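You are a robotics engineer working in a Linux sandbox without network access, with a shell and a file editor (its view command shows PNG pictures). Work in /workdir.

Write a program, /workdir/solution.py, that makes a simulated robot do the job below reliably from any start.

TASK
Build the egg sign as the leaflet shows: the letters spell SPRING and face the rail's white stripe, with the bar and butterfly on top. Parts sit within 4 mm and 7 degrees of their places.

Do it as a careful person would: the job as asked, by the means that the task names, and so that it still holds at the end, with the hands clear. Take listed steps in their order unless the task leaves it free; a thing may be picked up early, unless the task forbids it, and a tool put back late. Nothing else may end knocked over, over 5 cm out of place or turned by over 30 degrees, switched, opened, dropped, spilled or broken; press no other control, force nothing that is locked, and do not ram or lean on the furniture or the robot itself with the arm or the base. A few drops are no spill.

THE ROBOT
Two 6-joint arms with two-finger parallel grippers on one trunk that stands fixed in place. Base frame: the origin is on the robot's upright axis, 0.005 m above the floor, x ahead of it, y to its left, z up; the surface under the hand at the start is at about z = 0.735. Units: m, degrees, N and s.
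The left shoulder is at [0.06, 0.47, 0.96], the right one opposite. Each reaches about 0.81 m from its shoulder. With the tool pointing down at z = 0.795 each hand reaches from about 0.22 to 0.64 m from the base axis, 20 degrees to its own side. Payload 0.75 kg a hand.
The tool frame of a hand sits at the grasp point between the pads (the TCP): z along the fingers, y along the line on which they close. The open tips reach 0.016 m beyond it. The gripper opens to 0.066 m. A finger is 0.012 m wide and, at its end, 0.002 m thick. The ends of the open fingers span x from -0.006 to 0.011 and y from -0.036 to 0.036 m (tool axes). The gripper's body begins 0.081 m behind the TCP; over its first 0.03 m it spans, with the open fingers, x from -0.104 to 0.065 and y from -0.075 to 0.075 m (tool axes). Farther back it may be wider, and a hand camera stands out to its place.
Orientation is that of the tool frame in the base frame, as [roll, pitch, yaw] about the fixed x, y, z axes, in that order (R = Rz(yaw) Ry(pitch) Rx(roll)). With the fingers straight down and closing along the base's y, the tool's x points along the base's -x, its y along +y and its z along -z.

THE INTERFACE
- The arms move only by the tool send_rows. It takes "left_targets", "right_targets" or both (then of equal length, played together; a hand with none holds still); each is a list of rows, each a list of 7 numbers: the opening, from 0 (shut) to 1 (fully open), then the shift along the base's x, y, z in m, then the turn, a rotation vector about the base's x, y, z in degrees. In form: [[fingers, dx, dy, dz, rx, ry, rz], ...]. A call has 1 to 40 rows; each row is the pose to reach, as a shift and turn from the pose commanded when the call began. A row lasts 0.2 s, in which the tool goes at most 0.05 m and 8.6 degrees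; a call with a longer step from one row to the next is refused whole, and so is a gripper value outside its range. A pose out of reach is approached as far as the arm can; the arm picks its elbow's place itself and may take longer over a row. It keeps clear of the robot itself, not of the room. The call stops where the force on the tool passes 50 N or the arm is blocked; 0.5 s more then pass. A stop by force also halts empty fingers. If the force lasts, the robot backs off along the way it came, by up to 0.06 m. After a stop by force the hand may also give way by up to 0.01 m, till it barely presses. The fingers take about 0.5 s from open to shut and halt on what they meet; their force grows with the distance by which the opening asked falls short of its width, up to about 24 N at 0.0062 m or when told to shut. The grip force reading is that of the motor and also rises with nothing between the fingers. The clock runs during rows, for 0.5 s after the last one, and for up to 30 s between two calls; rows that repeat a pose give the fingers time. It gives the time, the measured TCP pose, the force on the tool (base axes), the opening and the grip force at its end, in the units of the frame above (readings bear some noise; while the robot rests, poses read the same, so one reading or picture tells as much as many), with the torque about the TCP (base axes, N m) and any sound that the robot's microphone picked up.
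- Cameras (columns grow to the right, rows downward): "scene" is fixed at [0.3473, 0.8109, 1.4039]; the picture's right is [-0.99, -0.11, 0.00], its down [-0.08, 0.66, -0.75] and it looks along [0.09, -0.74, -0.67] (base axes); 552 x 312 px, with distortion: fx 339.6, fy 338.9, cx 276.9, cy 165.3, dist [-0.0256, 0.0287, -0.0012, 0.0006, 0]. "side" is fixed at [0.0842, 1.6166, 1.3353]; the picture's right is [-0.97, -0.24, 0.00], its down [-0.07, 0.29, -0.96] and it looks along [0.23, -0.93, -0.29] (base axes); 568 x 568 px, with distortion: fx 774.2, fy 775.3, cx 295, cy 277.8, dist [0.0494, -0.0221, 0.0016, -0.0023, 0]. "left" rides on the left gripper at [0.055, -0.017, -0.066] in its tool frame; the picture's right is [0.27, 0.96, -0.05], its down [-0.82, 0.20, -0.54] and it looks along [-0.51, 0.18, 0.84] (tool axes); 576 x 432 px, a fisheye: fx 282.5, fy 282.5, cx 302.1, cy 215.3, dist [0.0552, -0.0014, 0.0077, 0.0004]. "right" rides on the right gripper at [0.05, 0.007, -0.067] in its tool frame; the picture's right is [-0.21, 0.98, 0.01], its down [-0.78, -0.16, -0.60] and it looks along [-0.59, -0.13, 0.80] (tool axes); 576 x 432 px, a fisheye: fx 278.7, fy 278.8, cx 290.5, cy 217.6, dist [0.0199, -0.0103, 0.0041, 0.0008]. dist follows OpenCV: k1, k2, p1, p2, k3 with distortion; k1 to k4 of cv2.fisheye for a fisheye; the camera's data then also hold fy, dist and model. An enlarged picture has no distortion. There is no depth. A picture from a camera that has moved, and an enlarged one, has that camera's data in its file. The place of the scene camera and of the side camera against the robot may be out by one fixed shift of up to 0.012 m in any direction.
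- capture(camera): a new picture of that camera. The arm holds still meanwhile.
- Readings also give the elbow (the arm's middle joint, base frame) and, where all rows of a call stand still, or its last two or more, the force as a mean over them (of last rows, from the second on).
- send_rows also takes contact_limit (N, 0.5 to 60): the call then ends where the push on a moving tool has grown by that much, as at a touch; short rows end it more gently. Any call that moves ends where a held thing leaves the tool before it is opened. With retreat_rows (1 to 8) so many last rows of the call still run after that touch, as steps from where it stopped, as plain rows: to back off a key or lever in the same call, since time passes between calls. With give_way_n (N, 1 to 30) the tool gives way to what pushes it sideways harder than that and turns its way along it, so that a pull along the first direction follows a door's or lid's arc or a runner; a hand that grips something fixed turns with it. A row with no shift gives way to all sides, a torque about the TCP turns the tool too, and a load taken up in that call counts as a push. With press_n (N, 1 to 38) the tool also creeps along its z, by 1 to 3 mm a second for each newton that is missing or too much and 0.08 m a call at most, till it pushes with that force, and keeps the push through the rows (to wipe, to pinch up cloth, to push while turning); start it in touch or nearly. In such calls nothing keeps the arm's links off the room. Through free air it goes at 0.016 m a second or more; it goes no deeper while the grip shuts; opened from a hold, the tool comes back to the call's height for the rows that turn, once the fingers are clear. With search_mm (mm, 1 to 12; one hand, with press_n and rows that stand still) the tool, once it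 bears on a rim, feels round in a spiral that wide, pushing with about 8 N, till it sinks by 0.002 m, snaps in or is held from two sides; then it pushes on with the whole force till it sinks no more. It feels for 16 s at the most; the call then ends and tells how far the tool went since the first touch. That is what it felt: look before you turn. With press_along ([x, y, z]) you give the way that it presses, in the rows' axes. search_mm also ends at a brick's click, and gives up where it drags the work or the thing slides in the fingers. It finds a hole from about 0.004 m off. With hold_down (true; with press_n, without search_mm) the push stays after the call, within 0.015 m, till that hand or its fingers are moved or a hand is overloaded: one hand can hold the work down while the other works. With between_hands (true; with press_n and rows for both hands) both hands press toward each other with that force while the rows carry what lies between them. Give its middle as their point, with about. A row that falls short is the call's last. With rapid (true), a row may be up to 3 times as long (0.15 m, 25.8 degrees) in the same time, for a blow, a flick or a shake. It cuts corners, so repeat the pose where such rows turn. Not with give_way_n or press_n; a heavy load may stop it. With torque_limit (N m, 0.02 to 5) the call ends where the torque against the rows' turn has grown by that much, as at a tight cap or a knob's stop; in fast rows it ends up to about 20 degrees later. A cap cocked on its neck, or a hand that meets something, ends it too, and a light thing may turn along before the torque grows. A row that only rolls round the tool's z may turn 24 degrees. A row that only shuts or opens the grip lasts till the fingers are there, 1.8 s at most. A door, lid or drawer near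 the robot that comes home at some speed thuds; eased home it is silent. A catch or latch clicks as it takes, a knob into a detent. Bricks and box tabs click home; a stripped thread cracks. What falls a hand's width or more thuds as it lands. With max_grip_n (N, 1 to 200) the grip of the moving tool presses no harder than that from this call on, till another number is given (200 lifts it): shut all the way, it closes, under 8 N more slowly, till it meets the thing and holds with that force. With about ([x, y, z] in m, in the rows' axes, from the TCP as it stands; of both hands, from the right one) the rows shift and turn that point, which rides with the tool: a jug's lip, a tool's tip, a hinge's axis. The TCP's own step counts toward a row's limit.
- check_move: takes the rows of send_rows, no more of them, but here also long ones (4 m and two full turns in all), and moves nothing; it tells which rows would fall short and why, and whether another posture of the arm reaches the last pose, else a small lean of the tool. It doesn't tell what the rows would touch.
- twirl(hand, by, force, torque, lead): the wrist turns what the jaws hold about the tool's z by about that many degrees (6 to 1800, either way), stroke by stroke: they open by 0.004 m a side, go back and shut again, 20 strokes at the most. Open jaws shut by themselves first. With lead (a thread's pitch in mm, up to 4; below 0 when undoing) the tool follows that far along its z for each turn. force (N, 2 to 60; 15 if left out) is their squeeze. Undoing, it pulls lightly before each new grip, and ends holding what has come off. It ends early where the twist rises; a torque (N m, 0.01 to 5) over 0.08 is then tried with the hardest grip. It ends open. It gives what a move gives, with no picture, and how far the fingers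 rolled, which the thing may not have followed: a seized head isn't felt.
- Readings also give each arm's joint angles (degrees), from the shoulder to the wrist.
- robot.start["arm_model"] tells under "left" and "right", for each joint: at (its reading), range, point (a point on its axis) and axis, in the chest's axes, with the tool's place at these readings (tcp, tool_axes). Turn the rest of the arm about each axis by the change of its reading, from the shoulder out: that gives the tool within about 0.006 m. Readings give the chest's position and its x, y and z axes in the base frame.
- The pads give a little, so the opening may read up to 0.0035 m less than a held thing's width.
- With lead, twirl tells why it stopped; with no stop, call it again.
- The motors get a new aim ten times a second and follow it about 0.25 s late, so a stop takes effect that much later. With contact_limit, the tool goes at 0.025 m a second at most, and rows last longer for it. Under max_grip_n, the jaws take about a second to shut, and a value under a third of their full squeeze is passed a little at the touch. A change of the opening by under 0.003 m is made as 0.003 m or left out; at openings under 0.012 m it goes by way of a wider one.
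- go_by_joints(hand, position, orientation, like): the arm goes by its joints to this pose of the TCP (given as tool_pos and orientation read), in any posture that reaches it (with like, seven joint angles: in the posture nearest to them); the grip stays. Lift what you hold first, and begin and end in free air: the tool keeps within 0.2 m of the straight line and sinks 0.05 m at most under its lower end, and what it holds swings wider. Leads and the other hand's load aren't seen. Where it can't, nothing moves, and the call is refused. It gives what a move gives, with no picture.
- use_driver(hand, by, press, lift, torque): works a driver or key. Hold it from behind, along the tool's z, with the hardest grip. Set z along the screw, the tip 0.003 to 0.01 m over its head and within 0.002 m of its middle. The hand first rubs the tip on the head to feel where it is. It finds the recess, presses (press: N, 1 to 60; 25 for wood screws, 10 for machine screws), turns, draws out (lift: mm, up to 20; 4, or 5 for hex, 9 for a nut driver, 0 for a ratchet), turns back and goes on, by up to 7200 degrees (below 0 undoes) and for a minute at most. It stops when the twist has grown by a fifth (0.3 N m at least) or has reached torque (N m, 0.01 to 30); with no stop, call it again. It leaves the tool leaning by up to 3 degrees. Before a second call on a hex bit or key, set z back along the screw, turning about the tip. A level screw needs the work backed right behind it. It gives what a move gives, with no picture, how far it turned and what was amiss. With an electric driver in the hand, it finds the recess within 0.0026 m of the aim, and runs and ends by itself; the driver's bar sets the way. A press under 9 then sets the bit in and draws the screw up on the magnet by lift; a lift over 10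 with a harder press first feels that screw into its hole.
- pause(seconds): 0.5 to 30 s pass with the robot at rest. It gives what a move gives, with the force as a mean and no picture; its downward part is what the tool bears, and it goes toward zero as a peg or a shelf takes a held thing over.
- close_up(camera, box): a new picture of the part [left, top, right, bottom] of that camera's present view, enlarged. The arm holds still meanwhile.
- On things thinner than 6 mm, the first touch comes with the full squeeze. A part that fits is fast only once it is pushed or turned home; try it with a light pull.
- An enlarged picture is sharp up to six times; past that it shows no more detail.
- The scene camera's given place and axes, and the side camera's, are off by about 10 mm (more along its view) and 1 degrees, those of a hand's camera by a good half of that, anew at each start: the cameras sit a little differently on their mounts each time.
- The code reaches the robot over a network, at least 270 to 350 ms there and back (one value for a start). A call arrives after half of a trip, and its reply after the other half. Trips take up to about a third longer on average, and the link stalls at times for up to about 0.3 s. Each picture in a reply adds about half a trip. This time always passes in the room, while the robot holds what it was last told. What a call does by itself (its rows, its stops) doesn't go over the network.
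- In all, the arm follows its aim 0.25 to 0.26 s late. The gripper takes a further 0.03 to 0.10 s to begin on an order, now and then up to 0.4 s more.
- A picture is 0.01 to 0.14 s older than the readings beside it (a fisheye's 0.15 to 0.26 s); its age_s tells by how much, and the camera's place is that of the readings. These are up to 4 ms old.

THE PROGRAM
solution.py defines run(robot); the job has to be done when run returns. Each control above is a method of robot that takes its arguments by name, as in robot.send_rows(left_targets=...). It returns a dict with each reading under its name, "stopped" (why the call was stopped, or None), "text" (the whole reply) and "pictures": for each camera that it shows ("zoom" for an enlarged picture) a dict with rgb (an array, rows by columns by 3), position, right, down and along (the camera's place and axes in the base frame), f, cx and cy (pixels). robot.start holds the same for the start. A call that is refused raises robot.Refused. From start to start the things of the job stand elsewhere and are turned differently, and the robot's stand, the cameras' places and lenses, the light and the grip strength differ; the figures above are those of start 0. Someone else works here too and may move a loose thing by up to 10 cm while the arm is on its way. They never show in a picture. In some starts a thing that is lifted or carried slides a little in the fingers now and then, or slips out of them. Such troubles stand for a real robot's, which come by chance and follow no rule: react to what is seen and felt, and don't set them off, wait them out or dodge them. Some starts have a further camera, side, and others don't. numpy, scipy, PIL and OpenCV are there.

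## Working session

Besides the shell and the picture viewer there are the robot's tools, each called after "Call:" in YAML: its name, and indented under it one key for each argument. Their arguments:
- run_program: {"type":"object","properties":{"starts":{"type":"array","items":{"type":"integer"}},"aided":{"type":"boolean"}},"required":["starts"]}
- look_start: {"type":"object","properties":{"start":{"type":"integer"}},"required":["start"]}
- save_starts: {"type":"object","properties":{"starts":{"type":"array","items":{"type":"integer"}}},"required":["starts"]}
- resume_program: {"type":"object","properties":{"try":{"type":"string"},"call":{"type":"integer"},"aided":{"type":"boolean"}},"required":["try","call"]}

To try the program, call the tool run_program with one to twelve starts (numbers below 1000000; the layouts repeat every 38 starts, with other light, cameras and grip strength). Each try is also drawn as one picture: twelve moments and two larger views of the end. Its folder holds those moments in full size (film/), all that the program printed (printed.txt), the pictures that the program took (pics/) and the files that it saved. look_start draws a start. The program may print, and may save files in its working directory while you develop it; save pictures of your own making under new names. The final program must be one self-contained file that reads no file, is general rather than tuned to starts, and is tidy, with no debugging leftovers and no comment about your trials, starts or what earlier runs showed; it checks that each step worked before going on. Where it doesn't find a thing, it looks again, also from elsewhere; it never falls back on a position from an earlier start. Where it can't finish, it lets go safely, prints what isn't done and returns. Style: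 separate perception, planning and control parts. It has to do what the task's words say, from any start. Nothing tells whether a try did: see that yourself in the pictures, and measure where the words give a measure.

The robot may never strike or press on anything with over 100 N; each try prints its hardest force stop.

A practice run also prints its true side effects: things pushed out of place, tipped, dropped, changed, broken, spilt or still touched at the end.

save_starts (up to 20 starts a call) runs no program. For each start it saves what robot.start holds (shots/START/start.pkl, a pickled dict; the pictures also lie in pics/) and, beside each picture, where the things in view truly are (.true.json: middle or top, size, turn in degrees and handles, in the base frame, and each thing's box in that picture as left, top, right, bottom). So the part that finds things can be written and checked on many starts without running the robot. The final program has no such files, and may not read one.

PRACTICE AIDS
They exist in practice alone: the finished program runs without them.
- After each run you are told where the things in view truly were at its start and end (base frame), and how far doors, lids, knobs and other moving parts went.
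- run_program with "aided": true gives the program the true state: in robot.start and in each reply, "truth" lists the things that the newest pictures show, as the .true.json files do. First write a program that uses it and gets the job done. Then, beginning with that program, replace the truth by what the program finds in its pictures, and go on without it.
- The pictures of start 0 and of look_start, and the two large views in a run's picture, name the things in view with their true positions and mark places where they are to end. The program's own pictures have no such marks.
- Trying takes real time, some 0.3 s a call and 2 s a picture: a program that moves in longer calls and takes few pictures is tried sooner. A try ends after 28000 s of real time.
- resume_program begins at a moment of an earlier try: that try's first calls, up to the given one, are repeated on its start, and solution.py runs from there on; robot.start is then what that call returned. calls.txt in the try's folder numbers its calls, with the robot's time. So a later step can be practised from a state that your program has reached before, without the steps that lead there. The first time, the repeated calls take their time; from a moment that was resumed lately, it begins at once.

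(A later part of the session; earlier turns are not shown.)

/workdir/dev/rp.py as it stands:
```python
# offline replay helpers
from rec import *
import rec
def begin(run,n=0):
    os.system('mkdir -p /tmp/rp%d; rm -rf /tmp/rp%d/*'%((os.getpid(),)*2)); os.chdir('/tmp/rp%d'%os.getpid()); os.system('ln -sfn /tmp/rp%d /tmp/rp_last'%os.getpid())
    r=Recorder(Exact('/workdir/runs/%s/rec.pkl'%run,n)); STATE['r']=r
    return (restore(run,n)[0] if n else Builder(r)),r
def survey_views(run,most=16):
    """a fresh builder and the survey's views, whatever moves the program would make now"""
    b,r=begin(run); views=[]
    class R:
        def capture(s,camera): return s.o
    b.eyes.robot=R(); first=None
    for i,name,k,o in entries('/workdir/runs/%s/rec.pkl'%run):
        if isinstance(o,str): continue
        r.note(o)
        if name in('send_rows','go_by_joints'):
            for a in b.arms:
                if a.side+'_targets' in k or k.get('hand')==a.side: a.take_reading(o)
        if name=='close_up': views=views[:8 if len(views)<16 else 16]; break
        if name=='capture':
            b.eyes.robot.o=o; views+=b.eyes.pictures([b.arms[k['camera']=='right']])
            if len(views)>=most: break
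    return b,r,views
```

```bash
cd /workdir; cat src/h_task.py
```

```text
# ====================================================================== task

# Where a hand looks over the table, for the left one: x, y, height over the table, heading and lean in degrees.
LOOKOUTS = [(0.28, 0.12, 0.39, -15, 2), (0.30, 0.30, 0.40, 0, 4), (0.48, 0.42, 0.37, -80, 8), (0.42, 0.17, 0.35, 70, 0)]
MORE_LOOKOUTS = [(0.42, 0.35, 0.42, 0, 18), (0.40, 0.12, 0.39, -15, 20), (0.32, 0.55, 0.40, 0, 8),
                 (0.26, 0.15, 0.38, 0, -8)]
PARKING = (0.26, 0.46, 0.38, 0, 0)
MOST_SURVEYS = 3
MOST_ACTIONS = 30
PATIENCE = 4


def around(centre, half):
    return centre + box(*[(-half, half)] * 3)


class Builder:
    def __init__(self, robot):
        self.troubles = (Trouble, robot.Refused)
        self.arms = left, right = [Arm(robot, side) for side in ('left', 'right')]
        left.other, right.other = right, left
        self.world = self.eyes = self.room = self.planner = None
        self.steps, self.missing, self.unchecked = [], [], set()
        self.setbacks, self.last_trouble = 0, 'it does not stay in its seat'

    def step_of(self, part):
        return next(step for step in self.steps if step.part is part)

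    # ---- getting about

    def lookout(self, arm, x, y, height, heading, lean):
        return shift(x, y * arm.sign, self.world.height + height) @ tool_down(heading * arm.sign * DEG, lean * DEG)

    def park(self, arm):
        goal = self.lookout(arm, *PARKING)
        if norm(goal[:3, 3] - arm.tool.position) > 0.05:
            self.travel(arm, goal, right_of_way=False)

    def travel(self, arm, goal, right_of_way=True):
        """Goes straight out from among the things, through free air, and straight in again."""
        self.back_off(arm)
        waypoints, lack = self.room.route(arm, self.room.way_out(arm, goal))
        if lack > 3 * MM and right_of_way and arm.other.held is None:
            self.park(arm.other)
            return self.travel(arm, goal, False)
        log('lack', lack=lack / MM) if lack > 3 * MM else None
        if lack > 15 * MM:
            raise Trouble('the %s arm has no clear way' % arm.side)
        arm.glide(waypoints)
        if not arm.command_known:
            arm.synchronise()
        if norm(difference(goal, arm.kinematics.tool(waypoints[-1]))[:3]) > 0.01:
            arm.move_straight(goal, speed=0.4)

    def back_off(self, arm):
        goal = self.room.way_out(arm, arm.tool.pose)
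        if norm(goal[:3, 3] - arm.tool.position) > 0.01:
            log('out', miss=difference(goal, arm.tool.pose), room=self.room.clearance(arm, goal[None])[0] / MM)
            arm.move_straight(goal, speed=0.3, free=False)

    def stand_by(self, arm):
        """Takes a held part out of the way, over the table on the arm's own side."""
        shoulder = arm.kinematics.shoulder
        outward = min((body.position - shoulder for body in self.world.bases), key=norm)[:2]
        place = shoulder[:2] + unit(outward) * min(norm(outward), 0.5)
        self.travel(arm, shift(*place, self.world.height + 0.24) @ tool_down(np.arctan2(*outward[::-1])))

    def make_way(self, arm, tools):
        centres, radii = arm_balls(arm, np.array(tools), self.room.balls(arm))
        if arm.other.held is None and self.room.arm_gaps(centres, radii, arm.other, [arm.other.tool.pose]).min() < 0.02:
            self.park(arm.other)

    def free_arms(self, point):
        """The empty hands, the one nearer to the point first."""
        return sorted((arm for arm in self.arms if arm.held is None), key=lambda arm: norm(point - arm.kinematics.shoulder))

    # ---- looking

    def find_rail(self):
        for lookout, arm in itertools.product(LOOKOUTS + MORE_LOOKOUTS, self.arms):
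            self.travel(arm, self.lookout(arm, *lookout))
            if self.eyes.calibrate(self.eyes.picture(arm)):
                return arm
            self.park(arm)
        raise Trouble('the rail cannot be found')

    def calibrate(self, arm):
        """Looks at the whole rail from three sides, which tells the errors of the arm's joints."""
        rail = self.world.rail
        outward = unit((rail.position - arm.kinematics.shoulder) * (1, 1, 0))
        good = 0
        for bearing in (0, 70, -70, -35, 35, 0):
            self.watch(arm, carry(rail.drawing, RAIL_TOP * (1.2, 2, 1)), about_z(bearing * DEG) @ outward - 1.5 * Z)
            good += self.eyes.calibrate(self.eyes.picture(arm))
            log('calibrate', good=good, errors=(arm.errors.state[:6] / DEG).round(1))
            if good == 3:
                return
        raise Trouble('the views of the %s camera do not agree' % arm.side)

    def find_kit(self, views):
        """Tells whether all of the kit is now known."""
        world, eyes = self.world, self.eyes
        stock = {world.letter_board: (world.eggs, EGG_SEATS),
                 world.spindle_board: (world.spindles + [world.butterfly], SPINDLE_SEATS + [BUTTERFLY_SEAT])}
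        for board, (parts, places) in stock.items():
            if board not in world.known and eyes.find(board, views) and not eyes.stock(board, parts, places, views):
                eyes.forget(board)
        for body in world.known:
            eyes.learn_paint(body, views)
        world.bar.paints = world.rail.paints
        return all(board in world.known for board in stock) and eyes.find(world.bar, views)

    def survey(self):
        """Starts afresh: calibrates the arms and finds the kit."""
        self.world = world = World()
        self.eyes = Eyes(self.arms, world)
        self.room = Room(world, self.arms)
        self.planner = Planner(world, self.room, self.arms)
        for arm in sorted(self.arms, key=lambda arm: -abs(arm.tool.position[1])):
            arm.synchronise()
            self.park(arm)
        first = self.find_rail()
        views = []
        for lookouts in (LOOKOUTS, MORE_LOOKOUTS):
            for arm in (first, first.other):
                self.park(arm.other)
                if lookouts is LOOKOUTS:
                    self.calibrate(arm)
                for lookout in lookouts:
                    self.travel(arm, self.lookout(arm, *lookout))
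                    views += self.look([arm], [])
            if self.find_kit(views):
                self.room.mark_out(views)
                self.steps, self.unchecked = leaflet_steps(world), set(world.two_sided)
                return
        raise Trouble('the kit cannot be found')

    def watch(self, arm, points, direction, other_tools=()):
        """Brings a hand's camera to where it sees the points, about along the direction or against it.
        After each setback it favours another side."""
        favour = about_z(2.4 * self.setbacks)[:, 0] * 0.4 * (self.setbacks > 0)

        def cost(sights, distances):
            return 1 - np.abs(sights @ unit(direction)) + sights @ favour + distances

        goal = self.room.viewpoint(arm, points, cost, other_tools)
        if goal is None:
            self.park(arm)
        else:
            self.travel(arm, goal)

    def look(self, arms, wanted, *close_ups, strict=True):
        views = self.eyes.pictures(arms, close_ups)
        lost = self.eyes.update(views, wanted)
        log('look', lost=[body.name for body in lost], views=views, known=self.world.known)
        if lost and strict:
            self.missing += [body for body in lost if all(body is not arm.held for arm in self.arms)]
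            raise Trouble('lost sight of the ' + lost[0].name)
        return views

    def search(self, body):
        """Looks for a thing round the place where it was, then over the whole table."""
        world, eyes = self.world, self.eyes
        centre = np.r_[body.position[:2], world.height + 0.03]
        seats = []
        if body not in world.bases:
            self.note_lost(body)
            seats = [seat for seat in self.step_of(body).seats if world.occupant(seat) is None]
            self.unchecked |= {body} & world.two_sided
        arms = self.free_arms(centre)
        if arms[0].other.held is not None:
            self.stand_by(arms[0].other)
        else:
            self.park(arms[0].other)
        outward = unit((centre - arms[0].kinematics.shoulder) * (1, 1, 0))
        region = centre + box((-0.1, 0, 0.1), (-0.1, 0, 0.1), [0])
        moves = [functools.partial(self.watch, arms[0], region, outward + side * np.cross(Z, outward) - 2 * Z)
                 for side in (-1, 1)]
        moves += [functools.partial(self.travel, arm, self.lookout(arm, *lookout))
                  for lookouts in (LOOKOUTS, MORE_LOOKOUTS) for arm in arms for lookout in lookouts]
        views = []
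        for move in moves:
            move()
            views = views[-2:] + eyes.pictures(move.args[:1])
            eyes.update(views[-1:], [])
            if len(views) > 1 and (eyes.find_seated(body, views, seats) or eyes.find(body, views)):
                self.missing = [other for other in self.missing if other is not body]
                return
        raise Trouble('the %s cannot be found' % body.name)

    def check_sides(self, part):
        """Finds on which face an egg has its letter, or the bar its slot; so too for the eggs near it."""
        bar = part is self.world.bar
        arm = self.free_arms(part.position)[0]
        parts = [part] + [egg for egg in self.world.eggs if egg in self.unchecked and egg is not part
                          and part.carrier is not None and egg.carrier is part.carrier]

        def face(body):
            return carry(body.drawing, box((-30, 0, 30), [0], [0]) if bar else box((-12, 12), [0], (10, 38)))

        views = []
        if bar:
            for side in (-1, 1):
                length = carry(part.drawing, box(np.linspace(-190, 190, 5), [0], [0]))
                self.watch(arm, length, side * np.cross(Z, part.pose[:3, 0]) - Z)
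                views += self.look([arm], [], *(around(part.point(x), 0.04) for x in (-HOLE_X, 0, HOLE_X)))
            if not self.eyes.find_lie(part, views):
                self.missing.append(part)
                raise Trouble('the bar is not where it seemed')
        else:
            self.watch(arm, np.vstack([face(body) for body in parts + [part] * 6]), part.pose[:3, 1])
            views += self.look([arm], [part], np.vstack([body.corners for body in parts]))
        self.unchecked -= {body for body in parts if self.eyes.correct_side(body, views)}

    # ---- handling

    def grip(self, body, hold):
        arm, grasp = hold.arm, hold.grasp

        def goal(short=0.0):
            return hold.tool(body.pose) @ shift(z=-short)

        planned = goal()
        self.make_way(arm, [goal(), goal(0.1)])
        self.travel(arm, goal(0.06))
        arm.set_fingers(grasp.opening)
        self.look([arm], [body])
        if (np.abs(difference(goal(), planned)) > spreads(20, 15)).any():
            self.unchecked |= {body} & self.world.two_sided
            raise Trouble('the %s has moved' % body.name)
        arm.move_straight(goal(0.032))
        self.look([arm], [body], around(carry(goal(), PAD), 0.025))
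        arm.settle(goal(0.030), PAD, 1.5, 1.5, 2)
        arm.move_straight(goal(0.012), speed=0.2)
        arm.settle(goal(0.012), PAD, 1.2, 1.2, 2)
        arm.move_straight(goal(), speed=0.15, free=False)
        arm.settle(goal(), PAD, 1.5, 1.5, 2)
        log('grip', arm=arm, miss=arm.miss(goal(), PAD))
        blocked = norm(arm.miss(goal(), PAD)[:3]) > 6 * MM
        if not blocked:
            arm.set_fingers(0)
        log('shut', arm=arm, width=grasp.width)
        if blocked or abs(arm.opening + 0.7 * MM - grasp.width) > 3.5 * MM:
            self.eyes.belief.doubt(body, sliding(3, 3))
            self.let_go(arm, grasp.opening)
            raise Trouble('the fingers missed the %s' % body.name)

    def let_go(self, arm, opening):
        arm.relax()
        arm.set_fingers(opening)
        arm.held = None
        arm.move_straight(arm.tool.pose @ shift(z=-0.055), speed=0.4)
        arm.set_fingers(FULL_OPENING)

    def note_held(self, part, hold):
        self.eyes.place(part, hold.arm.tool.pose @ inverse(hold.grasp.pose), hold.arm.tool, spreads(1.5, 2))
        hold.arm.held = part

    def note_lost(self, part):
        part.put(part.pose)
        self.eyes.forget(part)
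        self.missing.append(part)

    def slide_rail(self, hold, goal):
        arm, rail = hold.arm, self.world.rail
        self.grip(rail, hold)
        tools = [hold.tool(between(rail.pose, goal, share)) for share in np.linspace(0.1, 1, 10)]
        try:
            self.make_way(arm, tools)
            arm.move_straight(*tools, speed=0.25, free=False)
            log('slid', arm=arm, miss=arm.miss(tools[-1], PAD))
        finally:
            end = arm.tool.pose @ inverse(hold.grasp.pose)
            self.eyes.place(rail, flat_pose(*end[:2, 3], yaw_of(end), self.world.height), self.world.table, sliding(4, 3))
            self.let_go(arm, hold.grasp.opening)
        arm.move_straight(arm.tool.pose @ shift(z=-0.07), speed=0.6)
        self.look([arm], [rail])

    def drag(self, part, arm, tool, pull):
        """Presses the shut fingers on a lying part and draws it along."""
        log('== drag ' + part.name, side=arm.side, pull=pull)
        self.make_way(arm, [tool, shift(*pull) @ tool])
        self.travel(arm, shift(z=0.03) @ tool @ shift(z=-0.05))
        was = part.pose
        self.look([arm], [part])
        tool = part.pose @ inverse(was) @ tool
        arm.set_fingers(0)
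        self.missing.append(part)
        arm.move_straight(shift(z=0.03) @ tool, shift(z=-3 * MM) @ tool, speed=0.15, free=False)
        arm.move_straight(shift(*(pull - 3 * MM * Z)) @ tool, speed=0.15, free=False)
        log('dragged', arm=arm)
        arm.move_straight(shift(z=0.06) @ arm.tool.pose, speed=0.2, free=False)
        arm.set_fingers(FULL_OPENING)

    def take(self, step, hold):
        arm, part = hold.arm, step.part
        log('== take ' + part.name, side=arm.side, cost=hold.cost, grasp=step.grasps.index(hold.grasp))
        self.grip(part, hold)
        self.eyes.jostle(part)
        self.note_held(part, hold)
        arm.move_straight(shift(z=step.depth + 8 * MM) @ arm.tool.pose, speed=0.12, free=False)
        log('lifted', arm=arm)

    def hand_over(self, part, hold):
        giver = hold.arm.other
        log('== hand over ' + part.name, cost=hold.cost)
        goal = self.planner.meeting(part, hold) @ inverse(part.state)
        self.make_way(giver, [goal])
        self.travel(giver, goal)
        self.eyes.loosen(part, 2, 5)
        self.eyes.belief.doubt(part, spreads(2.5, 3))
        self.grip(part, hold)
        self.note_held(part, hold)
        self.let_go(giver, giver.opening + 16 * MM)

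    def lay_down(self, arm):
        """Leaves the held part on a bare spot of the table."""
        part = arm.held
        log('== lay down ' + part.name)
        goal = self.planner.bare_spot(arm)
        self.make_way(arm, [goal, shift(z=0.1) @ goal])
        self.travel(arm, shift(z=0.05) @ goal)
        arm.move_straight(goal, speed=0.15, free=False)
        self.note_lost(part)
        self.let_go(arm, FULL_OPENING)

    def sight(self, step, slip, strict=True):
        """Both cameras look at a part and its seat. It may have slipped in the fingers by these millimetres and degrees."""
        part = step.part
        if part.carrier is None:
            self.eyes.loosen(part, *slip)
        whole = [part.corners] if len(step.tips) == 1 else []
        close_ups = [np.vstack(whole + [around(mouth, 0.015)]) for mouth in step.mouths]
        views = self.look(self.arms, [part, step.seat.body], *close_ups, strict=strict)
        log('  tips', at=(step.errors()[0] / MM).round(1).tolist(), angle=step.errors()[1] / DEG)
        return views

    def bring(self, step, hold):
        """Carries a part over its seat, with the other hand's camera looking on."""
        arm, part = hold.arm, step.part
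        planned = hold.over(step, 0)
        self.make_way(arm, [planned, hold.over(step, 0.12)])
        self.travel(arm, self.room.way_out(arm, hold.over(step, step.depth + 5 * MM)))
        places = [*(step.mouths + 0.007 * Z), *(step.mouths + 0.03 * Z), *carry(part.pose, step.tips)]
        spots = np.vstack([around(place, 0.006) for place in places])
        self.watch(arm.other, spots, planned[:3, 1], [planned, hold.over(step, 0.1)])
        views = self.sight(step, (2, 5))
        if part in self.world.two_sided and self.eyes.correct_side(part, views) < 0:
            raise Trouble('the %s is held the wrong way round' % part.name)
        if (np.abs(difference(hold.over(step, 0), planned)) > spreads(20, 12)).any():
            raise Trouble('the %s or its seat has moved' % part.name)

    def enter(self, step, hold):
        """Feels the tips of the held part into their seat."""
        arm = hold.arm
        for _ in range(4):
            arm.move_straight(hold.over(step, step.depth + 5 * MM))
            self.sight(step, (0.5, 1.5))
            arm.settle(hold.over(step, step.depth + 3 * MM), step.held_tip, (1.5, 1.5, 2.5), 1.2, 2)
            for radius in (step.search, 2 * step.search, 2 * step.search):
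                if not step.entered:
                    arm.wiggle(hold.over(step, step.depth - 6 * MM), step.held_tip, radius)
                    log('enter', arm=arm, miss=arm.miss(hold.over(step, step.depth), step.held_tip))
            self.eyes.jostle(step.seat.body)
            if step.entered:
                self.sight(step, (1, 3))
                if step.entered:
                    return
            rise = step.depth + 5 * MM - step.errors()[0][:, 2].min()
            arm.move_straight(shift(z=rise) @ arm.tool.pose, speed=0.2, free=False)
        raise Trouble('the %s did not find its way in' % step.part.name)

    def put(self, step, hold):
        arm = hold.arm
        log('== put ' + step.part.name, cost=hold.cost, home=step in self.steps)
        self.bring(step, hold)
        self.enter(step, hold)
        for _ in range(3):
            arm.wiggle(hold.over(step, -3 * MM), step.held_tip, 0.6 * MM, 10)
            self.eyes.jostle(step.seat.body)
            log('home', arm=arm, miss=arm.miss(hold.over(step, 0), step.held_tip))
            self.sight(step, (1, 2), strict=False)
            if step.errors()[0][:, 2].max() < 1.5 * MM:
                break
        self.eyes.place(step.part, step.seat.pose @ hold.spin, step.seat, play(step.part) + spreads((0, 0, 1), 0))
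        self.let_go(arm, hold.grasp.opening)
        self.eyes.jostle(step.seat.body)
        self.sight(step, (0, 0))

    # ---- the job

    @property
    def holder(self):
        return next((arm for arm in self.arms if arm.held is not None), None)

    def steps_left(self):
        return [step for step in self.steps if not step.check()]

    def built_in(self, part):
        world = self.world
        under_bar = part is not world.bar and part.carrier is world.rail and world.bar.carrier is world.rail
        return under_bar or len(world.group(part)) > 1

    def advance(self, steps):
        """Does the next thing that the first of these steps needs."""
        holder = self.holder
        step = steps[0] if holder is None else self.step_of(holder.held)
        if self.missing:
            return self.search(self.missing[0])
        if holder is None and self.built_in(step.part):
            raise Trouble('the %s does not sit right under the parts on top of it' % step.part.name)
        if holder is None and step.part in self.unchecked:
            return self.check_sides(step.part)
        slide = self.planner.slide(steps) if holder is None else None
        if slide:
            log('== slide', side=slide[0].arm.side, miss=difference(slide[1], self.world.rail.pose))
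            return self.slide_rail(*slide)
        leg, hold = (step, self.planner.first_hold(step)) if holder is None else self.planner.next_hold(step, holder)
        drag = hold.cost >= UNWORKABLE and step.part.parent is self.world.table and self.planner.drag(step)
        if drag:
            return self.drag(step.part, *drag)
        if hold.cost > HOPELESS:
            raise Trouble('no hand can get at the %s or its seat' % step.part.name)
        if holder is None:
            return self.take(step, hold)
        return self.put(leg, hold) if hold.arm is holder else self.hand_over(step.part, hold)

    def inspect(self):
        """Looks over the whole sign."""
        rail = self.world.rail
        parts = [step.part for step in self.steps]
        arm = self.free_arms(rail.position)[0]
        self.park(arm.other)
        self.watch(arm, np.array([part.corners.mean(0) for part in parts]), rail.pose[:3, 1])
        self.look([arm], parts, *(around(rail.point(x, 0, 85), 0.07) for x in (-115, 0, 115)))

    def regroup(self):
        """After a setback: notes a part that has left the fingers and gets the hands clear. Where setbacks pile up,
        it lays the part down to take it anew, and calibrates again."""
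        for arm in sorted(self.arms, key=lambda arm: arm.held is not None):
            if arm.held is not None:
                arm.set_fingers(0)
                if arm.opening < 3 * MM:
                    self.note_lost(arm.held)
                    arm.held = None
            self.back_off(arm)
            if arm.held is None and arm.fingers < 1:
                arm.set_fingers(FULL_OPENING)
        if self.steps and self.setbacks % PATIENCE == 0:
            if self.holder:
                self.lay_down(self.holder)
            for arm in self.arms if self.world.rail not in self.missing else []:
                self.eyes.belief.doubt(arm.errors, JOINT_DOUBT / 4)
                self.park(arm.other)
                self.calibrate(arm)

    def attempt(self, action, *arguments):
        """Tells whether the action went without trouble."""
        try:
            action(*arguments)
        except self.troubles as trouble:
            log('TROUBLE ' + str(trouble))
            self.setbacks += 1
            self.last_trouble = str(trouble)
            return False
        return True

    def build(self):
        """Works until the sign has passed its inspection, and tells whether it has."""
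        actions = collections.Counter()
        while True:
            left = self.steps_left()
            log('state', builder=self) if self.steps else None
            task = left[0] if left else self.inspect if self.steps else self.survey
            self.setbacks *= task in actions
            actions[task] += 1
            if actions[task] > (MOST_ACTIONS if left else MOST_SURVEYS):
                return False
            if not (self.attempt(self.advance, left) if left else self.attempt(task)):
                self.attempt(self.regroup) or self.attempt(self.regroup)
            elif task == self.inspect and not self.steps_left():
                return True

    def withdraw(self):
        """Lets go of what is still held and takes both hands away from the work."""
        if self.holder:
            self.attempt(self.lay_down, self.holder)
        for arm in self.arms * 2:
            self.attempt(self.back_off, arm)
            self.attempt(self.park, arm)


def run(robot):
    builder = Builder(robot)
    try:
        built = builder.build()
    finally:
        builder.withdraw()
    if built:
        print('The egg sign is built.')
    else:
        undone = [step.part.name for step in builder.steps_left()] if builder.steps else ['the whole sign']
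        print('Not done: %s (%s).' % (', '.join(undone) or 'the last check', builder.last_trouble))
```

```bash
cd /workdir; cat src/e_see.py; cat dev/main2.py
```

```text
# ====================================================================== perception: the things

TABLE_HEIGHT = 0.735
EGG_PAINTS = ('pink', 'yellow', 'blue', 'green', 'purple', 'orange')
CELL = 5 * MM
GRID = np.stack(np.meshgrid(np.arange(0.15, 0.95, CELL), np.arange(-0.8, 0.8, CELL), indexing='ij'), -1)
HALF_TURN = turn(Z * np.pi)
RAIL_TOP = box(np.linspace(-165, 165, 12), (-25, 25), [RAIL_SIZE[2]])


def sliding(mm, degrees):
    return spreads((mm, mm, 0), (0, 0, degrees))


def play(part):
    """How far a part can stir in its seat."""
    levers = np.array([norm(np.cross(axis, part.shape.corners)).max() for axis in (X, Y, Z)])
    return spreads((0.5, 0.5, 0.3), np.minimum((0.7, 0.7, 2), 60 / levers))


LYING = spreads(6, (12, 4, 4))
TUMBLED = spreads(5, (12, 20, 12))
JOINT_DOUBT = np.r_[1.3, 1.0, 1.0, 4, 2, 4, 0, 0.5, 0.5, 0.3, 0.3, 0] * DEG


class World:
    """The things of the job, and which of them have a known place."""

    def __init__(self):
        self.scale = Numbers([1.0])
        self.table = Frame(shift(z=TABLE_HEIGHT))
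        self.rail = Body('rail', rail_shape(), self.scale)
        self.letter_board = Body('letter board', letter_board_shape(), self.scale)
        self.spindle_board = Body('spindle board', spindle_board_shape(), self.scale)
        self.eggs = [Body('egg ' + letter, egg_shape(paint), self.scale) for letter, paint in zip(WORD, EGG_PAINTS)]
        self.spindles = [Body('spindle %d' % number, spindle_shape(), self.scale) for number in (1, 2)]
        self.bar = Body('bar', bar_shape(), self.scale)
        self.butterfly = Body('butterfly', butterfly_shape(), self.scale)
        self.bases = [self.rail, self.letter_board, self.spindle_board]
        self.two_sided = {*self.eggs, self.bar}
        self.known = []

    @property
    def height(self):
        return self.table.position[2]

    def group(self, body):
        """A body and all that stands on it."""
        return [body] + [other for other in self.known if other is not body and other.rides_on(body)]

    def occupant(self, seat):
        return next((body for body in self.known if body.carrier is seat.body and (body.parent.place == seat.place).all()), None)

    def overlaps(self, body):
        core = carry(body.drawing, body.shape.core)
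        return any((other.clearance(core) < -3 * MM).mean() > 0.3 for other in self.known if other is not body)

    def rests(self, body):
        """The ways in which a body may lie about, as poses over the table."""
        if body in self.bases:
            return [np.eye(4)]
        if body is self.bar:
            return [shift(z=18 * body.mm) @ turn(X * roll * DEG) for roll in (0, 30, 60, 90)]
        if body in self.spindles:
            return [shift(z=12 * body.mm) @ turn(X * 90 * DEG)]
        return [shift(z=8 * body.mm) @ turn(X * 90 * DEG)]


def top_view(views, paint, height, others):
    """How much each cell of the grid looks like the paint at that height, and which cells are seen."""
    points = level(GRID.reshape(-1, 2), height)
    total, count = np.zeros((2, len(points)), np.float32)
    for view in views:
        seen = view.sees(points, others)
        total[seen] += likeness(sample(view.image, view.project(points[seen])), paint)
        count += seen
    return (total / np.maximum(count, 1)).reshape(GRID.shape[:2]), np.minimum(count, 1).reshape(GRID.shape[:2])


def patches(like, seen, footprint):
    """The best places for a patch of this outline in a top view, as (score, pose)."""
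    planes = ConvexHull(footprint).equations
    reach = int((norm(footprint).max() + 25 * MM) / CELL)
    offsets = np.stack(np.meshgrid(*[np.arange(-reach, reach + 1) * CELL] * 2, indexing='ij'), -1)
    best, best_yaw = np.zeros((2, *like.shape))
    for yaw in np.arange(0, 180, 4) * DEG:
        outside = beyond(planes, offsets @ about_z(yaw)[:2, :2])
        means = []
        for mask in (outside < -1 * MM, (outside > 4 * MM) & (outside < 22 * MM)):
            kernel = np.float32(mask / mask.sum())
            means += [cv2.filter2D(image, -1, kernel, borderType=cv2.BORDER_CONSTANT) for image in (like, seen)]
        inner, inner_seen, ring, ring_seen = np.maximum(means, 1e-3)
        score = (inner / inner_seen - ring / ring_seen) * np.sqrt(inner_seen)
        score[np.minimum(inner_seen, ring_seen) < 0.5] = 0
        best_yaw[score > best] = yaw
        best = np.maximum(best, score)
    found = []
    for _ in range(4):
        cell = np.unravel_index(best.argmax(), best.shape)
        found.append((best[cell], flat_pose(*GRID[cell], best_yaw[cell])))
        best[norm(GRID - GRID[cell]) < 0.4 * reach * CELL] = 0
    return found


class Hunt:
    """Seeks a small part that may be turned any way, by how well its surface would cover specks of its paints."""

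    def __init__(self, part, views):
        self.part, self.views = part, views
        self.specks = {}
        for view, paint in itertools.product(views, part.shape.skin):
            like = likeness(view.image, paint_of(part, paint))
            width = (0.06 if paint in EGG_PAINTS else 0.025) * view.focal[0] / norm(view.camera.position - part.position)
            specks = cv2.morphologyEx(like, cv2.MORPH_TOPHAT, np.ones((int(min(width, 400)) | 1,) * 2, np.uint8))
            other = 1 - np.maximum(like, likeness(view.image, PAINTS['black']))
            self.specks[view, paint] = np.pad((specks - 0.5 * other)[1:-1, 1:-1], 1)

    def rate(self, places):
        total = np.zeros(len(places))
        for (view, paint), specks in self.specks.items():
            points, normals = self.part.shape.skin[paint]
            sight = np.einsum('nij,ni->nj', places[:, :3, :3], unit(view.camera.position - places[:, :3, 3]))
            covered = sample(specks, view.project(carry_each(places, points * self.part.mm)))
            total += (covered * np.maximum(sight @ normals.T, 0)).mean(1) * (4 if paint in EGG_PAINTS else 1)
        return total

    def best(self, places, count):
        """The likeliest of these poses that differ from each other."""
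        places, kept = places[np.argsort(-self.rate(places))], []
        while len(places) and len(kept) < count:
            kept.append(places[0])
            places = places[norm(places[:, :3, 3] - places[0, :3, 3]) > 8 * MM]
        return kept

    def on_table(self, height):
        """The likeliest poses on the table or on what stands there: random ones, improved step by step."""
        random = np.random.default_rng(0)
        cells = np.vstack([level(GRID.reshape(-1, 2), height + z) for z in np.arange(4, 60, 6) * MM])
        places = []
        for paint, (points, _) in self.part.shape.skin.items():
            odds = np.maximum(sum(sample(self.specks[view, paint], view.project(cells)) for view in self.views), 1e-3) ** 6.0
            turned = Rotation.from_quat(random.normal(size=(6000, 4)))
            spots = random.choice(cells, 6000, p=odds / odds.sum())
            places.append(poses(turned.as_matrix(), spots - turned.apply(random.choice(points, 6000) * self.part.mm)))
        places = np.concatenate(places)
        scores = self.rate(places)
        middle = shift(*(self.part.shape.core.mean(0) * self.part.mm))
        for stride in np.geomspace(1, 0.2, 60):
            keep = np.argsort(-scores)[:int(600 * stride)]
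            places, scores = places[keep], scores[keep]
            steps = random.normal(size=(len(keep), 6)) * spreads(5, 18) * stride
            tried = places @ middle @ poses(Rotation.from_rotvec(steps[:, 3:]).as_matrix(), steps[:, :3]) @ inverse(middle)
            rated = self.rate(tried)
            places[rated > scores] = tried[rated > scores]
            scores = np.maximum(rated, scores)
        return self.best(places, 12)

    def in_hand(self):
        """The likeliest poses between the pads that hold the part."""
        pad = self.part.parent.pose @ shift(*PAD)
        slides = box(np.arange(-24, 25, 3), [0], np.arange(-24, 25, 3)) * MM
        slips = poses(about_y(np.arange(0, 360, 6) * DEG), np.zeros(3))[:, None] @ poses(np.eye(3), slides)
        return self.best(pad @ slips.reshape(-1, 4, 4) @ inverse(pad) @ self.part.pose, 10)


class Eyes:
    """Takes pictures with the hands' cameras and keeps the world and the arms' calibration up to date."""

    def __init__(self, arms, world):
        self.world = world
        self.belief = Belief()
        self.belief.doubt(world.scale, [0.05])
        self.belief.doubt(world.table, spreads((0, 0, 10), (0.05, 0.05, 0)))
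        for arm in arms:
            arm.errors.state = np.zeros(12)
            self.belief.doubt(arm.errors, JOINT_DOUBT)
            self.belief.doubt(arm.mount, spreads((4, 4, 9), 0.6))
        self.stances = {}

    # ---- pictures

    def picture(self, arm):
        last, stance = self.stances.get(arm), arm.stance
        if last is not stance:
            self.belief.drop(last)
            self.belief.doubt(stance, spreads(0.25, 0.04))
            travel = norm(stance.angles - last.angles) if last else 0.0
            self.belief.doubt(arm.errors, np.r_[1, 1, 1, 2, 2, 2, np.zeros(6)] * 0.08 * DEG * np.sqrt(travel))
            self.stances[arm] = stance
        picture = arm.robot.capture(camera=arm.side)['pictures'][arm.side]
        view = View(picture, stance.camera, stance.bodies[:3] + arm.other.stance.bodies)
        if last is None:
            self.fit([view], stance.fingers)
        return view

    def close_up(self, arm, wide, points):
        """An enlarged picture of these points, in a list; none where they are out of sight."""
        pixels = wide.project(points)
        middle = (pixels.min(0) + pixels.max(0)) / 2
        half = np.clip(np.ptp(pixels, axis=0).max() / 2 + 8, 40, 160)
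        if not wide.contains(middle):
            return []
        middle = np.clip(middle, half, wide.size - half)
        reply = arm.robot.close_up(camera=arm.side, box=np.r_[middle - half, middle + half].tolist())
        return [View(reply['pictures']['zoom'], wide.camera, wide.covers, wide)]

    def pictures(self, arms, subjects=()):
        views = []
        for arm in arms:
            wide = self.picture(arm)
            views += [wide] + [view for points in subjects for view in self.close_up(arm, wide, points)]
        return views

    # ---- following what is known

    def fit(self, views, bodies):
        return Fit(self.belief, list(itertools.product(views, bodies)), self.world.known).run()

    def place(self, body, where, parent, spread):
        body.put(where, parent)
        self.belief.renew(body, spread)
        if body not in self.world.known:
            self.world.known.append(body)

    def jostle(self, body):
        """Allows for a touch, which may have shifted the body and what it stands on."""
        while body.carrier is not None:
            self.belief.doubt(body, play(body))
            body = body.carrier
        self.belief.doubt(body, sliding(1.5, 0.7))

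    def loosen(self, part, mm, degrees):
        """Allows for a held part having slid between the pads and swung round the line on which they close."""
        tool = inverse(part.state)
        axes, pad = tool[:3, :3].T, carry(tool, PAD)
        self.belief.doubt(part, spreads(mm * np.array([1, 0.3, 1]), degrees * np.array([0.2, 1, 0.2])),
                          np.block([[axes, 0 * axes], [np.cross(pad, axes), axes]]))

    def turn_over(self, body, half_turn):
        """Corrects which way round a body of even outline is thought to be."""
        body.state = body.state @ half_turn
        signs = np.ones(len(self.belief.covariance))
        signs[self.belief.places()[body]] = np.tile(half_turn.diagonal()[:3].round(), 2)
        self.belief.covariance = self.belief.covariance * np.outer(signs, signs)

    def forget(self, body):
        self.belief.drop(body)
        if body in self.world.known:
            self.world.known.remove(body)

    def update(self, views, wanted):
        """Fits the known things to new pictures. Those of the wanted ones that aren't where they were are sought
        anew; gives those that weren't found."""
        world = self.world
        for body in world.known:
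            if body.parent is world.table:
                self.belief.doubt(body, sliding(0.3, 0.1) * (1 if any(other.rides_on(body) for other in wanted) else 3))
        before = self.belief.snapshot()
        fit = self.fit(views, world.known)
        scores = {body: fit.agreement(world.group(body)) for body in world.known if body.carrier is None or body in wanted}
        log('scores', **{body.name[:3]: '%.0f/%d' % (100 * share, count) for body, (share, count) in scores.items() if count})
        amiss = [body for body, (share, count) in scores.items() if count > 0 and share < 0.72]
        if amiss:
            self.belief.restore(before)
            self.fit(views, [body for body in world.known if not any(map(body.rides_on, amiss))])
        lost = []
        for body in amiss:
            share, count = scores[body]
            if not any(other.rides_on(body) for other in wanted):
                if count > 150 and share < 0.3 and body in world.bases:
                    self.find(body, views, 0.85)
            elif count > 40 and body.carrier not in amiss and not self.find_again(body, views, max(share + 0.05, 0.73)):
                if share > 0.52:
                    self.fit(views, world.group(body))
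                else:
                    lost.append(body)
        return lost

    def find_again(self, body, views, least):
        """Seeks a body elsewhere on the table, higher in its seat or shifted between the fingers."""
        if body.parent is self.world.table:
            return self.find(body, views, least)
        if body.carrier is not None:
            places = [shift(z=height * MM) @ body.pose for height in (0, 5, 10, 15)]
        else:
            pad = body.parent.pose @ shift(*PAD)
            places = [pad @ turn(Y * angle * DEG) @ inverse(pad) @ body.pose for angle in range(-35, 36, 7)]
            places += [pad @ shift(*(axis * mm * MM)) @ inverse(pad) @ body.pose for axis in (X, Z) for mm in (-18, -9, 9, 18)]
        return self.choose(body, views, [(1.0, where) for where in places], body.parent, spreads(3, 3), least)

    # ---- finding

    def guesses(self, body, views):
        """Sizes and poses at which a patch of the body's paint and outline is seen, the likeliest first."""
        world = self.world
        sizes = (1.0, 0.95, 1.05, 0.9, 1.1) if self.belief.spread(world.scale)[0] > 0.04 else (1.0,)
        others = [other for other in world.known if not other.rides_on(body)]
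        found = []
        for rest in world.rests(body):
            corners = carry(rest, body.shape.corners * body.mm)
            middle = (corners.min(0) + corners.max(0))[:2] / 2
            top = carry(rest, body.shape.pieces[0][3] * body.mm)[:, 2].max()
            maps = top_view(views, paint_of(body), world.height + top, others)
            for score, where in patches(*maps, corners[:, :2] - middle):
                found += [(score, world.table.pose @ where @ spin @ shift(*-middle) @ rest) for spin in turns(2)]
        found.sort(key=lambda guess: -guess[0])
        return [(size, where) for score, where in found[:16] if score > max(0.25, 0.7 * found[0][0]) for size in sizes]

    def plausible(self, body, views):
        """Rules out a body that cuts into another one, and a rail whose stripe isn't seen on its side."""
        def lightness(y):
            points = carry(body.drawing, box(np.linspace(-150, 150, 60), [y], [RAIL_SIZE[2] + 1]))
            colours = self.colours(views, points, self.world.known)
            return np.median(colours) if len(colours) > 10 else np.nan

        striped = body is not self.world.rail or lightness(STRIPE[1]) > 1.2 * lightness(-STRIPE[1])
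        return striped and not self.world.overlaps(body)

    def choose(self, body, views, guesses, parent, spread, least):
        """Fits a body from each guess and keeps the fit that agrees best. Tells whether any agreed well enough."""
        world = self.world
        before, old = self.belief.snapshot(), (body.state, body.parent)
        best, best_share = None, least
        for size, where in guesses:
            world.scale.state = world.scale.state * size
            body.put(where, parent)
            self.belief.renew(body, spread)
            if parent is world.table:
                self.belief.tie(body, views[-1].camera, spread > 0)
            share, count = self.fit(views, world.group(body)).agreement(world.group(body))
            if share > best_share and count > 40 and self.plausible(body, views):
                best, best_share = self.belief.snapshot(), share
            self.belief.restore(before)
        log('chose', body=body.name, share=best_share, found=best is not None)
        if best is None:
            body.state, body.parent = old
            return False
        self.belief.restore(best)
        if body not in world.known:
            world.known.append(body)
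        return True

    def find(self, body, views, least=None):
        """Seeks a body anywhere on the table. The bar need only be found roughly."""
        world = self.world
        spread = sliding(10, 4) if body in world.bases else LYING if body is world.bar else TUMBLED
        guesses = self.guesses(body, views) + [(1.0, body.pose)] * (body in world.known)
        return self.choose(body, views, guesses, world.table, spread, least or (0.5 if body is world.bar else 0.75))

    def find_seated(self, part, views, seats, least=0.78):
        """Seeks a part in these seats, home or stuck on the way."""
        return any(self.choose(part, views, [(1.0, seat.pose @ shift(z=height * MM)) for height in (0, 5, 10, 15)],
                               seat, spreads((1, 1, 3), 3), least) for seat in seats)

    def find_lie(self, bar, views):
        """Finds how the bar is rolled and where it ends, which takes close views from two sides."""
        rolls = [turn(X * angle * DEG) for angle in range(0, 360, 30)]
        slides = [shift(x=mm * MM) for mm in range(-72, 73, 9)]
        for changes, least in ((rolls[:6], 0.3), (slides, 0.3), (rolls, 0.75)):
            guesses = [(1.0, bar.pose @ change) for change in changes]
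            if not self.choose(bar, views, guesses, self.world.table, spreads(3, (10, 1, 1)), least):
                return False
        return True

    def calibrate(self, view):
        """Fits an arm's errors to a view of the rail. Its slots repeat, so only a view of all of it will do."""
        rail = self.world.rail
        before, known = self.belief.snapshot(), rail in self.world.known
        found = self.fit([view], [rail]).agreement([rail])[0] > 0.82 if known else self.find(rail, [view], 0.85)
        if found and view.sees(carry(rail.drawing, RAIL_TOP), []).mean() > 0.9:
            return True
        self.belief.restore(before)
        if not known:
            self.forget(rail)
        return False

    def colours(self, views, points, bodies=()):
        return np.vstack([sample(view.image, view.project(points[view.sees(points, bodies)])) for view in views])

    def stock(self, board, parts, places, views):
        """Finds by their paints which part stands at which place of a board, and which way round the board is."""
        options = []
        for state in (board.state, board.state @ HALF_TURN):
            board.state = state
            scores = np.zeros((len(parts), len(places)))
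            for (row, part), (column, place) in itertools.product(enumerate(parts), enumerate(places)):
                colours = self.colours(views, carry(Seat(board, place).pose, part.shape.core * part.mm))
                scores[row, column] = likeness(colours, paint_of(part)).sum() / max(len(colours), 1)
            rows, columns = linear_sum_assignment(-scores)
            options.append((scores[rows, columns], columns, state))
        scores, columns, board.state = max(options, key=lambda option: option[0].sum())
        self.belief.doubt(board, sliding(2, 0.5))
        if scores.min() < 0.3:
            return False
        for part, column in zip(parts, columns):
            seat = Seat(board, places[column])
            self.place(part, seat.pose, seat, play(part))
        return True

    def marked_side(self, body, views):
        """Whether an egg's letter or the bar's slot is on the side where it is thought to be (1), on the other
        side (-1), or not to be seen from here (0)."""
        if body is self.world.bar:
            normal, mark = Z, box(np.linspace(-6, 6, 9), np.linspace(-4, 4, 7), [BAR_SIZE[2] / 2])
            ground = box((-22, -18, -14, 14, 18, 22), (-6, 0, 6), [BAR_SIZE[2] / 2])
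        else:
            normal, mark = -Y, box(np.linspace(-9, 9, 13), [-4.2], np.linspace(11, 37, 17))
            ground = upright(ellipse(0, 24, 14.5, 20), -4.2)
        votes = 0.0
        others = [other for other in self.world.known if other is not body]
        for view, side in itertools.product(views, (1, -1)):
            face = body.drawing * np.r_[np.where(normal == 0, 1, side), 1]
            sight = view.camera.position - body.position
            squareness = unit(sight) @ body.pose[:3, :3] @ normal * side
            detail = squareness * view.focal[0] * MM / norm(sight)
            inner, outer = (self.colours([view], carry(face, points), others) for points in (mark, ground))
            if (squareness > 0.3 and detail > 0.5 and len(inner) > 0.8 * len(mark) and len(outer) > 0.5 * len(ground)
                    and np.median(likeness(outer / outer.mean() * 0.4, paint_of(body))) > 0.15):
                dark = (inner.mean(1) < 0.62 * np.median(outer.mean(1))).mean()
                votes += side * min(detail, 2) * np.clip((dark - 0.08) / 0.08, -1, 1)
        return np.sign(votes) * (abs(votes) > 1)

    def correct_side(self, body, views):
        """Like marked_side, and takes note where the mark is on the other side."""
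        side = self.marked_side(body, views)
        if side < 0:
            self.turn_over(body, turn((X if body is self.world.bar else Z) * np.pi))
        return side

    def learn_paint(self, body, views):
        others = [other for other in self.world.known if other is not body]
        colours = self.colours(views, carry(body.drawing, body.shape.core), others)
        paint = PAINTS[body.shape.paint]
        colours = colours[likeness(colours, paint) > 0.15]
        if len(colours) > 10 and body.shape.paint != 'white':
            lightest = 1.25 * np.percentile(colours.mean(1), 80) if body.shape.paint == 'brown' else paint[4]
            leeway = 0.2 if body.shape.paint in EGG_PAINTS else 0.1
            body.paints[body.shape.paint] = (*np.median(chroma(colours), axis=0), leeway, paint[3], lightest)
import sys; sys.path.insert(0,'/workdir/dev')
from rec import *
RESUME=None
def run(robot):
    r=Recorder(robot); STATE['r']=r; STATE['most']=8
    b=restore(*RESUME)[0] if RESUME else Builder(r)
    try: print(b.build()); b.withdraw()
    except KeyboardInterrupt: print('too many troubles')
    except Exception: traceback.print_exc(-2)
    r.save(); print(sum(s.done for s in b.steps),'done',STATE.get('troubles',0),'troubles',round(time.time()-STATE['t']),round(time.process_time()))
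```

```bash
cd /workdir; cat dev/fin.py; cat dev/t27.py; cat dev/dr.py; cat dev/rec.py
```

```text
# final errors of each part: true (from the last truth) and estimated (last checkpoint)
from rp import *
def true_errors(T):
    r=T['slotted sign rail'][0]; s=max(r['size'])/.34; R=flat_pose(*r['centre'][:2],r['yaw']*DEG,r['foot_top_z'][0]); out=[]
    loc=lambda t:carry(inverse(R),t['centre'])/MM
    eggs=sorted(T['letter egg'],key=lambda t:loc(t)[0])
    return ' '.join('%.0f'%((t['yaw']-r['yaw']+180)%360-180) for t in eggs)+' bar tilt %s'%T['top bar'][0]['tilt']
for run in sorted(os.path.basename(d) for d in glob.glob('/workdir/runs/%s*'%sys.argv[1])):
    cks=sorted(int(f[:-4]) for f in os.listdir('/workdir/runs/%s/ck'%run)); n=543 if run=='023_start104' else cks[-1]
    b,r=begin(run,n)
    print(run[9:],' '.join('%.1f/%.0f'%(norm(s.errors()[0]).max()/MM,s.errors()[1]/DEG) for s in b.steps),(b.steps[8].errors()[0]/MM).round(1).tolist())
from dr import *
IM=[]; LG=[]
dv.log=lambda w,**k:LG.append(k)
for i,(run,b,step,views,t) in enumerate(drops()):
    if i%2!=int(sys.argv[1]): continue
    p=step.part; w=b.world; p.shape=spindle_shape() if p in w.spindles else butterfly_shape() if p is w.butterfly else egg_shape(p.shape.paint); t0=time.time()
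    mid=(p.shape.corners.min(0)+p.shape.corners.max(0))/2*p.mm; c=np.array(t['centre'])
    G=Hunt(p,views).on_table(w.height); t1=time.time()
    ok=b.eyes.choose(p,views,[(1.,g) for g in G],w.table,spreads(3,8),.6)
    print(i,run[-3:],p.name,'%.0fs+%.0f'%(t1-t0,time.time()-t1),[int(norm(carry(g,mid)-c)/MM) for g in G[:8]],'%.2f'%LG[-1]['share'],ok and int(norm(carry(p.pose,mid)-c)/MM),'tilt %.0f/%d'%(np.arccos(p.pose[2,2])/DEG,t['tilt']))
    v=min(views,key=lambda v:norm(v.project(c)-(288,130))); q=np.clip(v.project(c),60,v.size-60).astype(int)
    im=draw(v,[p],[p],k=2)[2*q[1]-120:2*q[1]+120,2*q[0]-120:2*q[0]+120].copy(); cv2.putText(im,'%d %s'%(i,p.name[:5]),(2,14),0,.5,(0,0,255),1); cv2.imwrite('/tmp/d%02d.png'%i,im)
# the recorded drops
from rp import *
def drops(prefix='025'):
    for d in sorted(glob.glob('/workdir/runs/%s*/ck'%prefix)):
        run=d.split('/')[-2]; begin(run)
        for f in sorted(os.listdir(d)):
            got=restore(run,int(f[:-4]))
            if len(got)<4: continue
            b,step,views,T=got; k=b.steps.index(step); L=T[tname(step.part)]
            others=[p.corners.mean(0) for p in b.world.known if tname(p)==tname(step.part)]+[c for r,nm,c in SEEN if r==run and nm==tname(step.part)]
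            t=max(L,key=lambda t:min([norm(c-t['centre']) for c in others]+[9])); SEEN.append((run,tname(step.part),np.array(t['centre'])))
            yield run,b,step,views,t
SEEN=[]
if __name__=='__main__':
    IM=[]
    for run,b,step,views,t in drops():
        v=min(views,key=lambda v:norm(v.project(np.array(t['centre']))-(288,130))); p=np.clip(v.project(np.array(t['centre'])),60,v.size-60).astype(int)
        im=cv2.resize(draw(v,[])[p[1]-60:p[1]+60,p[0]-60:p[0]+60],None,fx=2,fy=2,interpolation=cv2.INTER_CUBIC); cv2.putText(im,'%s %s t%s'%(run[-3:],step.part.name[:5],t.get('tilt')),(2,14),0,.5,(0,0,255),1); IM.append(im)
    mont(IM,cols=8)
# dev: recording / replaying robot, comparison with truth
from dv import *
import dv,traceback,os
class Recorder:
    def __init__(s,robot):
        s.r=robot; s.start=robot.start; s.Refused=robot.Refused; s.truth={}; s.note(robot.start); s.n=0; s.last=robot.start
        s.f=open('rec.pkl' if not isinstance(robot,Exact) else '/dev/null','wb'); s.keep('start',{},robot.start)
    def keep(s,*e): pickle.dump((s.n,*e),s.f); s.f.flush()
    def note(s,o):
        by={}
        for t in o.get('truth') or []: by.setdefault(t['name'],[]).append(t)
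        for k,v in by.items():
            old=s.truth.get(k)
            if old and k not in('letter egg','beaded spindle','top bar','wooden butterfly') and len(v)==len(old)==1 and norm(np.array(v[0]['centre'])-old[0]['centre'])>.012: log('  (true: %s moved %s)'%(k,((np.array(v[0]['centre'])-old[0]['centre'])/MM).round()))
        s.truth.update(by)
    def __getattr__(s,name):
        def f(**k):
            try: o=getattr(s.r,name)(**k)
            except s.Refused as e: s.keep(name,k,str(e)); raise
            s.n+=1; s.keep(name,k,o); s.note(o)
            if 'clock' in o: s.last=o
            for l in o.get('text','').split('\n'):
                if any(w in l for w in('reach','sound','thud')): log('  (%s)'%l[:150])
            return o
        return f
def entries(f):
    with open(f,'rb') as h:
        while h.peek(1): yield pickle.load(h)
class Replay:
    Refused=RuntimeError
    def __init__(s,f): s.log=pickle.load(open(f,'rb')); s.start=s.log[0][2]; s.i=1
    def reading(s):
        while s.i<len(s.log) and s.log[s.i][0]=='send_rows': s.i+=1
        return [l[2] for l in s.log[:s.i] if 'clock' in l[2]][-1]
    def capture(s,camera,box=None):
        s.reading(); s.i+=1; return s.log[s.i-1][2]
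    close_up=capture
def replay_arms():
    def send(self,commands,fingers=None): self.take_reading(self.robot.r.reading()); self.command=self.angles
    dv.Arm.send=send; dv.Room.route=lambda s,arm,goal:([arm.kinematics.solve(goal)[0]],0)
TN={'rail':'slotted sign rail','letter board':'letter board','spindle board':'spindle board','bar':'top bar','butterfly':'wooden butterfly'}
def tname(b): return TN.get(b.name) or ('letter egg' if b.name.startswith('egg') else 'beaded spindle')
def versus(b,truth):
    c=b.point(*(b.shape.corners.min(0)+b.shape.corners.max(0))/2); T=truth.get(tname(b))
    if not T: return None
    t=min(T,key=lambda t:norm(c-t['centre'])); per=360 if b.name[:3] in('rai','egg') or 'board' in b.name else 180
    return (c-t['centre'])/MM,0 if tname(b)=='beaded spindle' else (yaw_of(b.pose)/DEG-t['yaw']+per/2)%per-per/2,t
def report(w,truth,bodies=None):
    out=[]
    for b in bodies or w.bases+[w.bar]:
        v=versus(b,truth) if b in w.known else None
        out.append(b.name[:3]+(' %.0f,%.0f,%.0f/%.0f'%(*v[0],v[1]) if v else ' -')+(' tilt %.0f/%.0f'%(np.arccos(abs(b.pose[2,2]))/DEG,v[2]['tilt']) if v and b is w.bar else ''))
    return ' | '.join(out)

STATE={'t':time.time()}
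def log(what,arm=None,miss=None,**k):
    r=STATE['r']; o=[what]
    if what=='state':
        b=k['builder']; checkpoint(b); done=[s.part for s in b.steps if s.done]; new=[p for p in done if p not in STATE.get('done',[])]; first='done' not in STATE; STATE['done']=done
        if not new and not first: return
        o=['DONE',report(b.world,r.truth,None if first else [b.world.rail]+new),'%ds'%(time.time()-STATE['t'])]; k={}
    if what.startswith('TROUBLE'):
        STATE['troubles']=STATE.get('troubles',0)+1
        if STATE['troubles']>STATE.get('most',99): raise KeyboardInterrupt
    if what=='look':
        os.makedirs('ov',exist_ok=True); kn=k.pop('known'); V=k.pop('views')
        for i,v in enumerate(V): cv2.imwrite('ov/%03d.jpg'%(r.n-len(V)+1+i),draw(v,kn))
        if not k['lost']: return
    if miss is not None: o.append('%.1f,%.1f,%.1f/%.1f,%.1f,%.1f'%(*miss[:3]/MM,*miss[3:]/DEG))
    if arm: o.append('op%.1f F%.0f,%.0f,%.0f'%(arm.opening/MM,*r.last[arm.side+'_force']))
    o+=['%s=%s'%(a,'%.4g'%b if isinstance(b,float) else b) for a,b in k.items()]
    with open('log.txt','a') as f: print('#%d'%r.n,*o,file=f)
dv.log=log
class Exact:
    class Refused(Exception): pass
    def __init__(s,f,n=0):
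        s.it=entries(f); e=next(s.it); s.start=e[3]
        while e[0]<n: e=next(s.it)
    def __getattr__(s,name):
        def f(**k):
            i,n,kk,o=next(s.it); assert n==name,(i,n,name)
            if isinstance(o,str): raise s.Refused(o)
            return o
        return f
MOVES=[]
_follow=dv.Arm.follow; _send=dv.Arm.send
def _f(self,path,free=True,shake=0.): self._want=path[-1]; _follow(self,path,free,shake); MOVES[-1].update(free=free,heading=self.heading)
def _s(self,commands,fingers=None,**k):
    m=dict(side=self.side,q0=self.angles,c0=self.command,c=np.array(commands),want=self.__dict__.pop('_want',None),held=self.held is not None)
    try: return _send(self,commands,fingers,**k)
    finally: m.update(q=self.angles,n=STATE['r'].n,F=STATE['r'].last[self.side+'_force'],M=STATE['r'].last[self.side+'_moment']); MOVES.append(m)
dv.Arm.follow=_f; dv.Arm.send=_s
Recorder.save=lambda s:pickle.dump(MOVES,open('moves.pkl','wb'))

class _P(pickle.Pickler):
    def persistent_id(s,o): return 'robot' if isinstance(o,Recorder) else None
class _U(pickle.Unpickler):
    def persistent_load(s,i): return STATE['r']
    def find_class(s,m,n): return STATE['r'].Refused if n=='Refused' else super().find_class(m,n)
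def checkpoint(*things):
    os.makedirs('ck',exist_ok=True)
    with open('ck/%03d.pkl'%STATE['r'].n,'wb') as f: _P(f).dump(things)
def restore(run,n):
    STATE['r'].n=n; return _U(open('/workdir/runs/%s/ck/%03d.pkl'%(run,n),'rb')).load()
```

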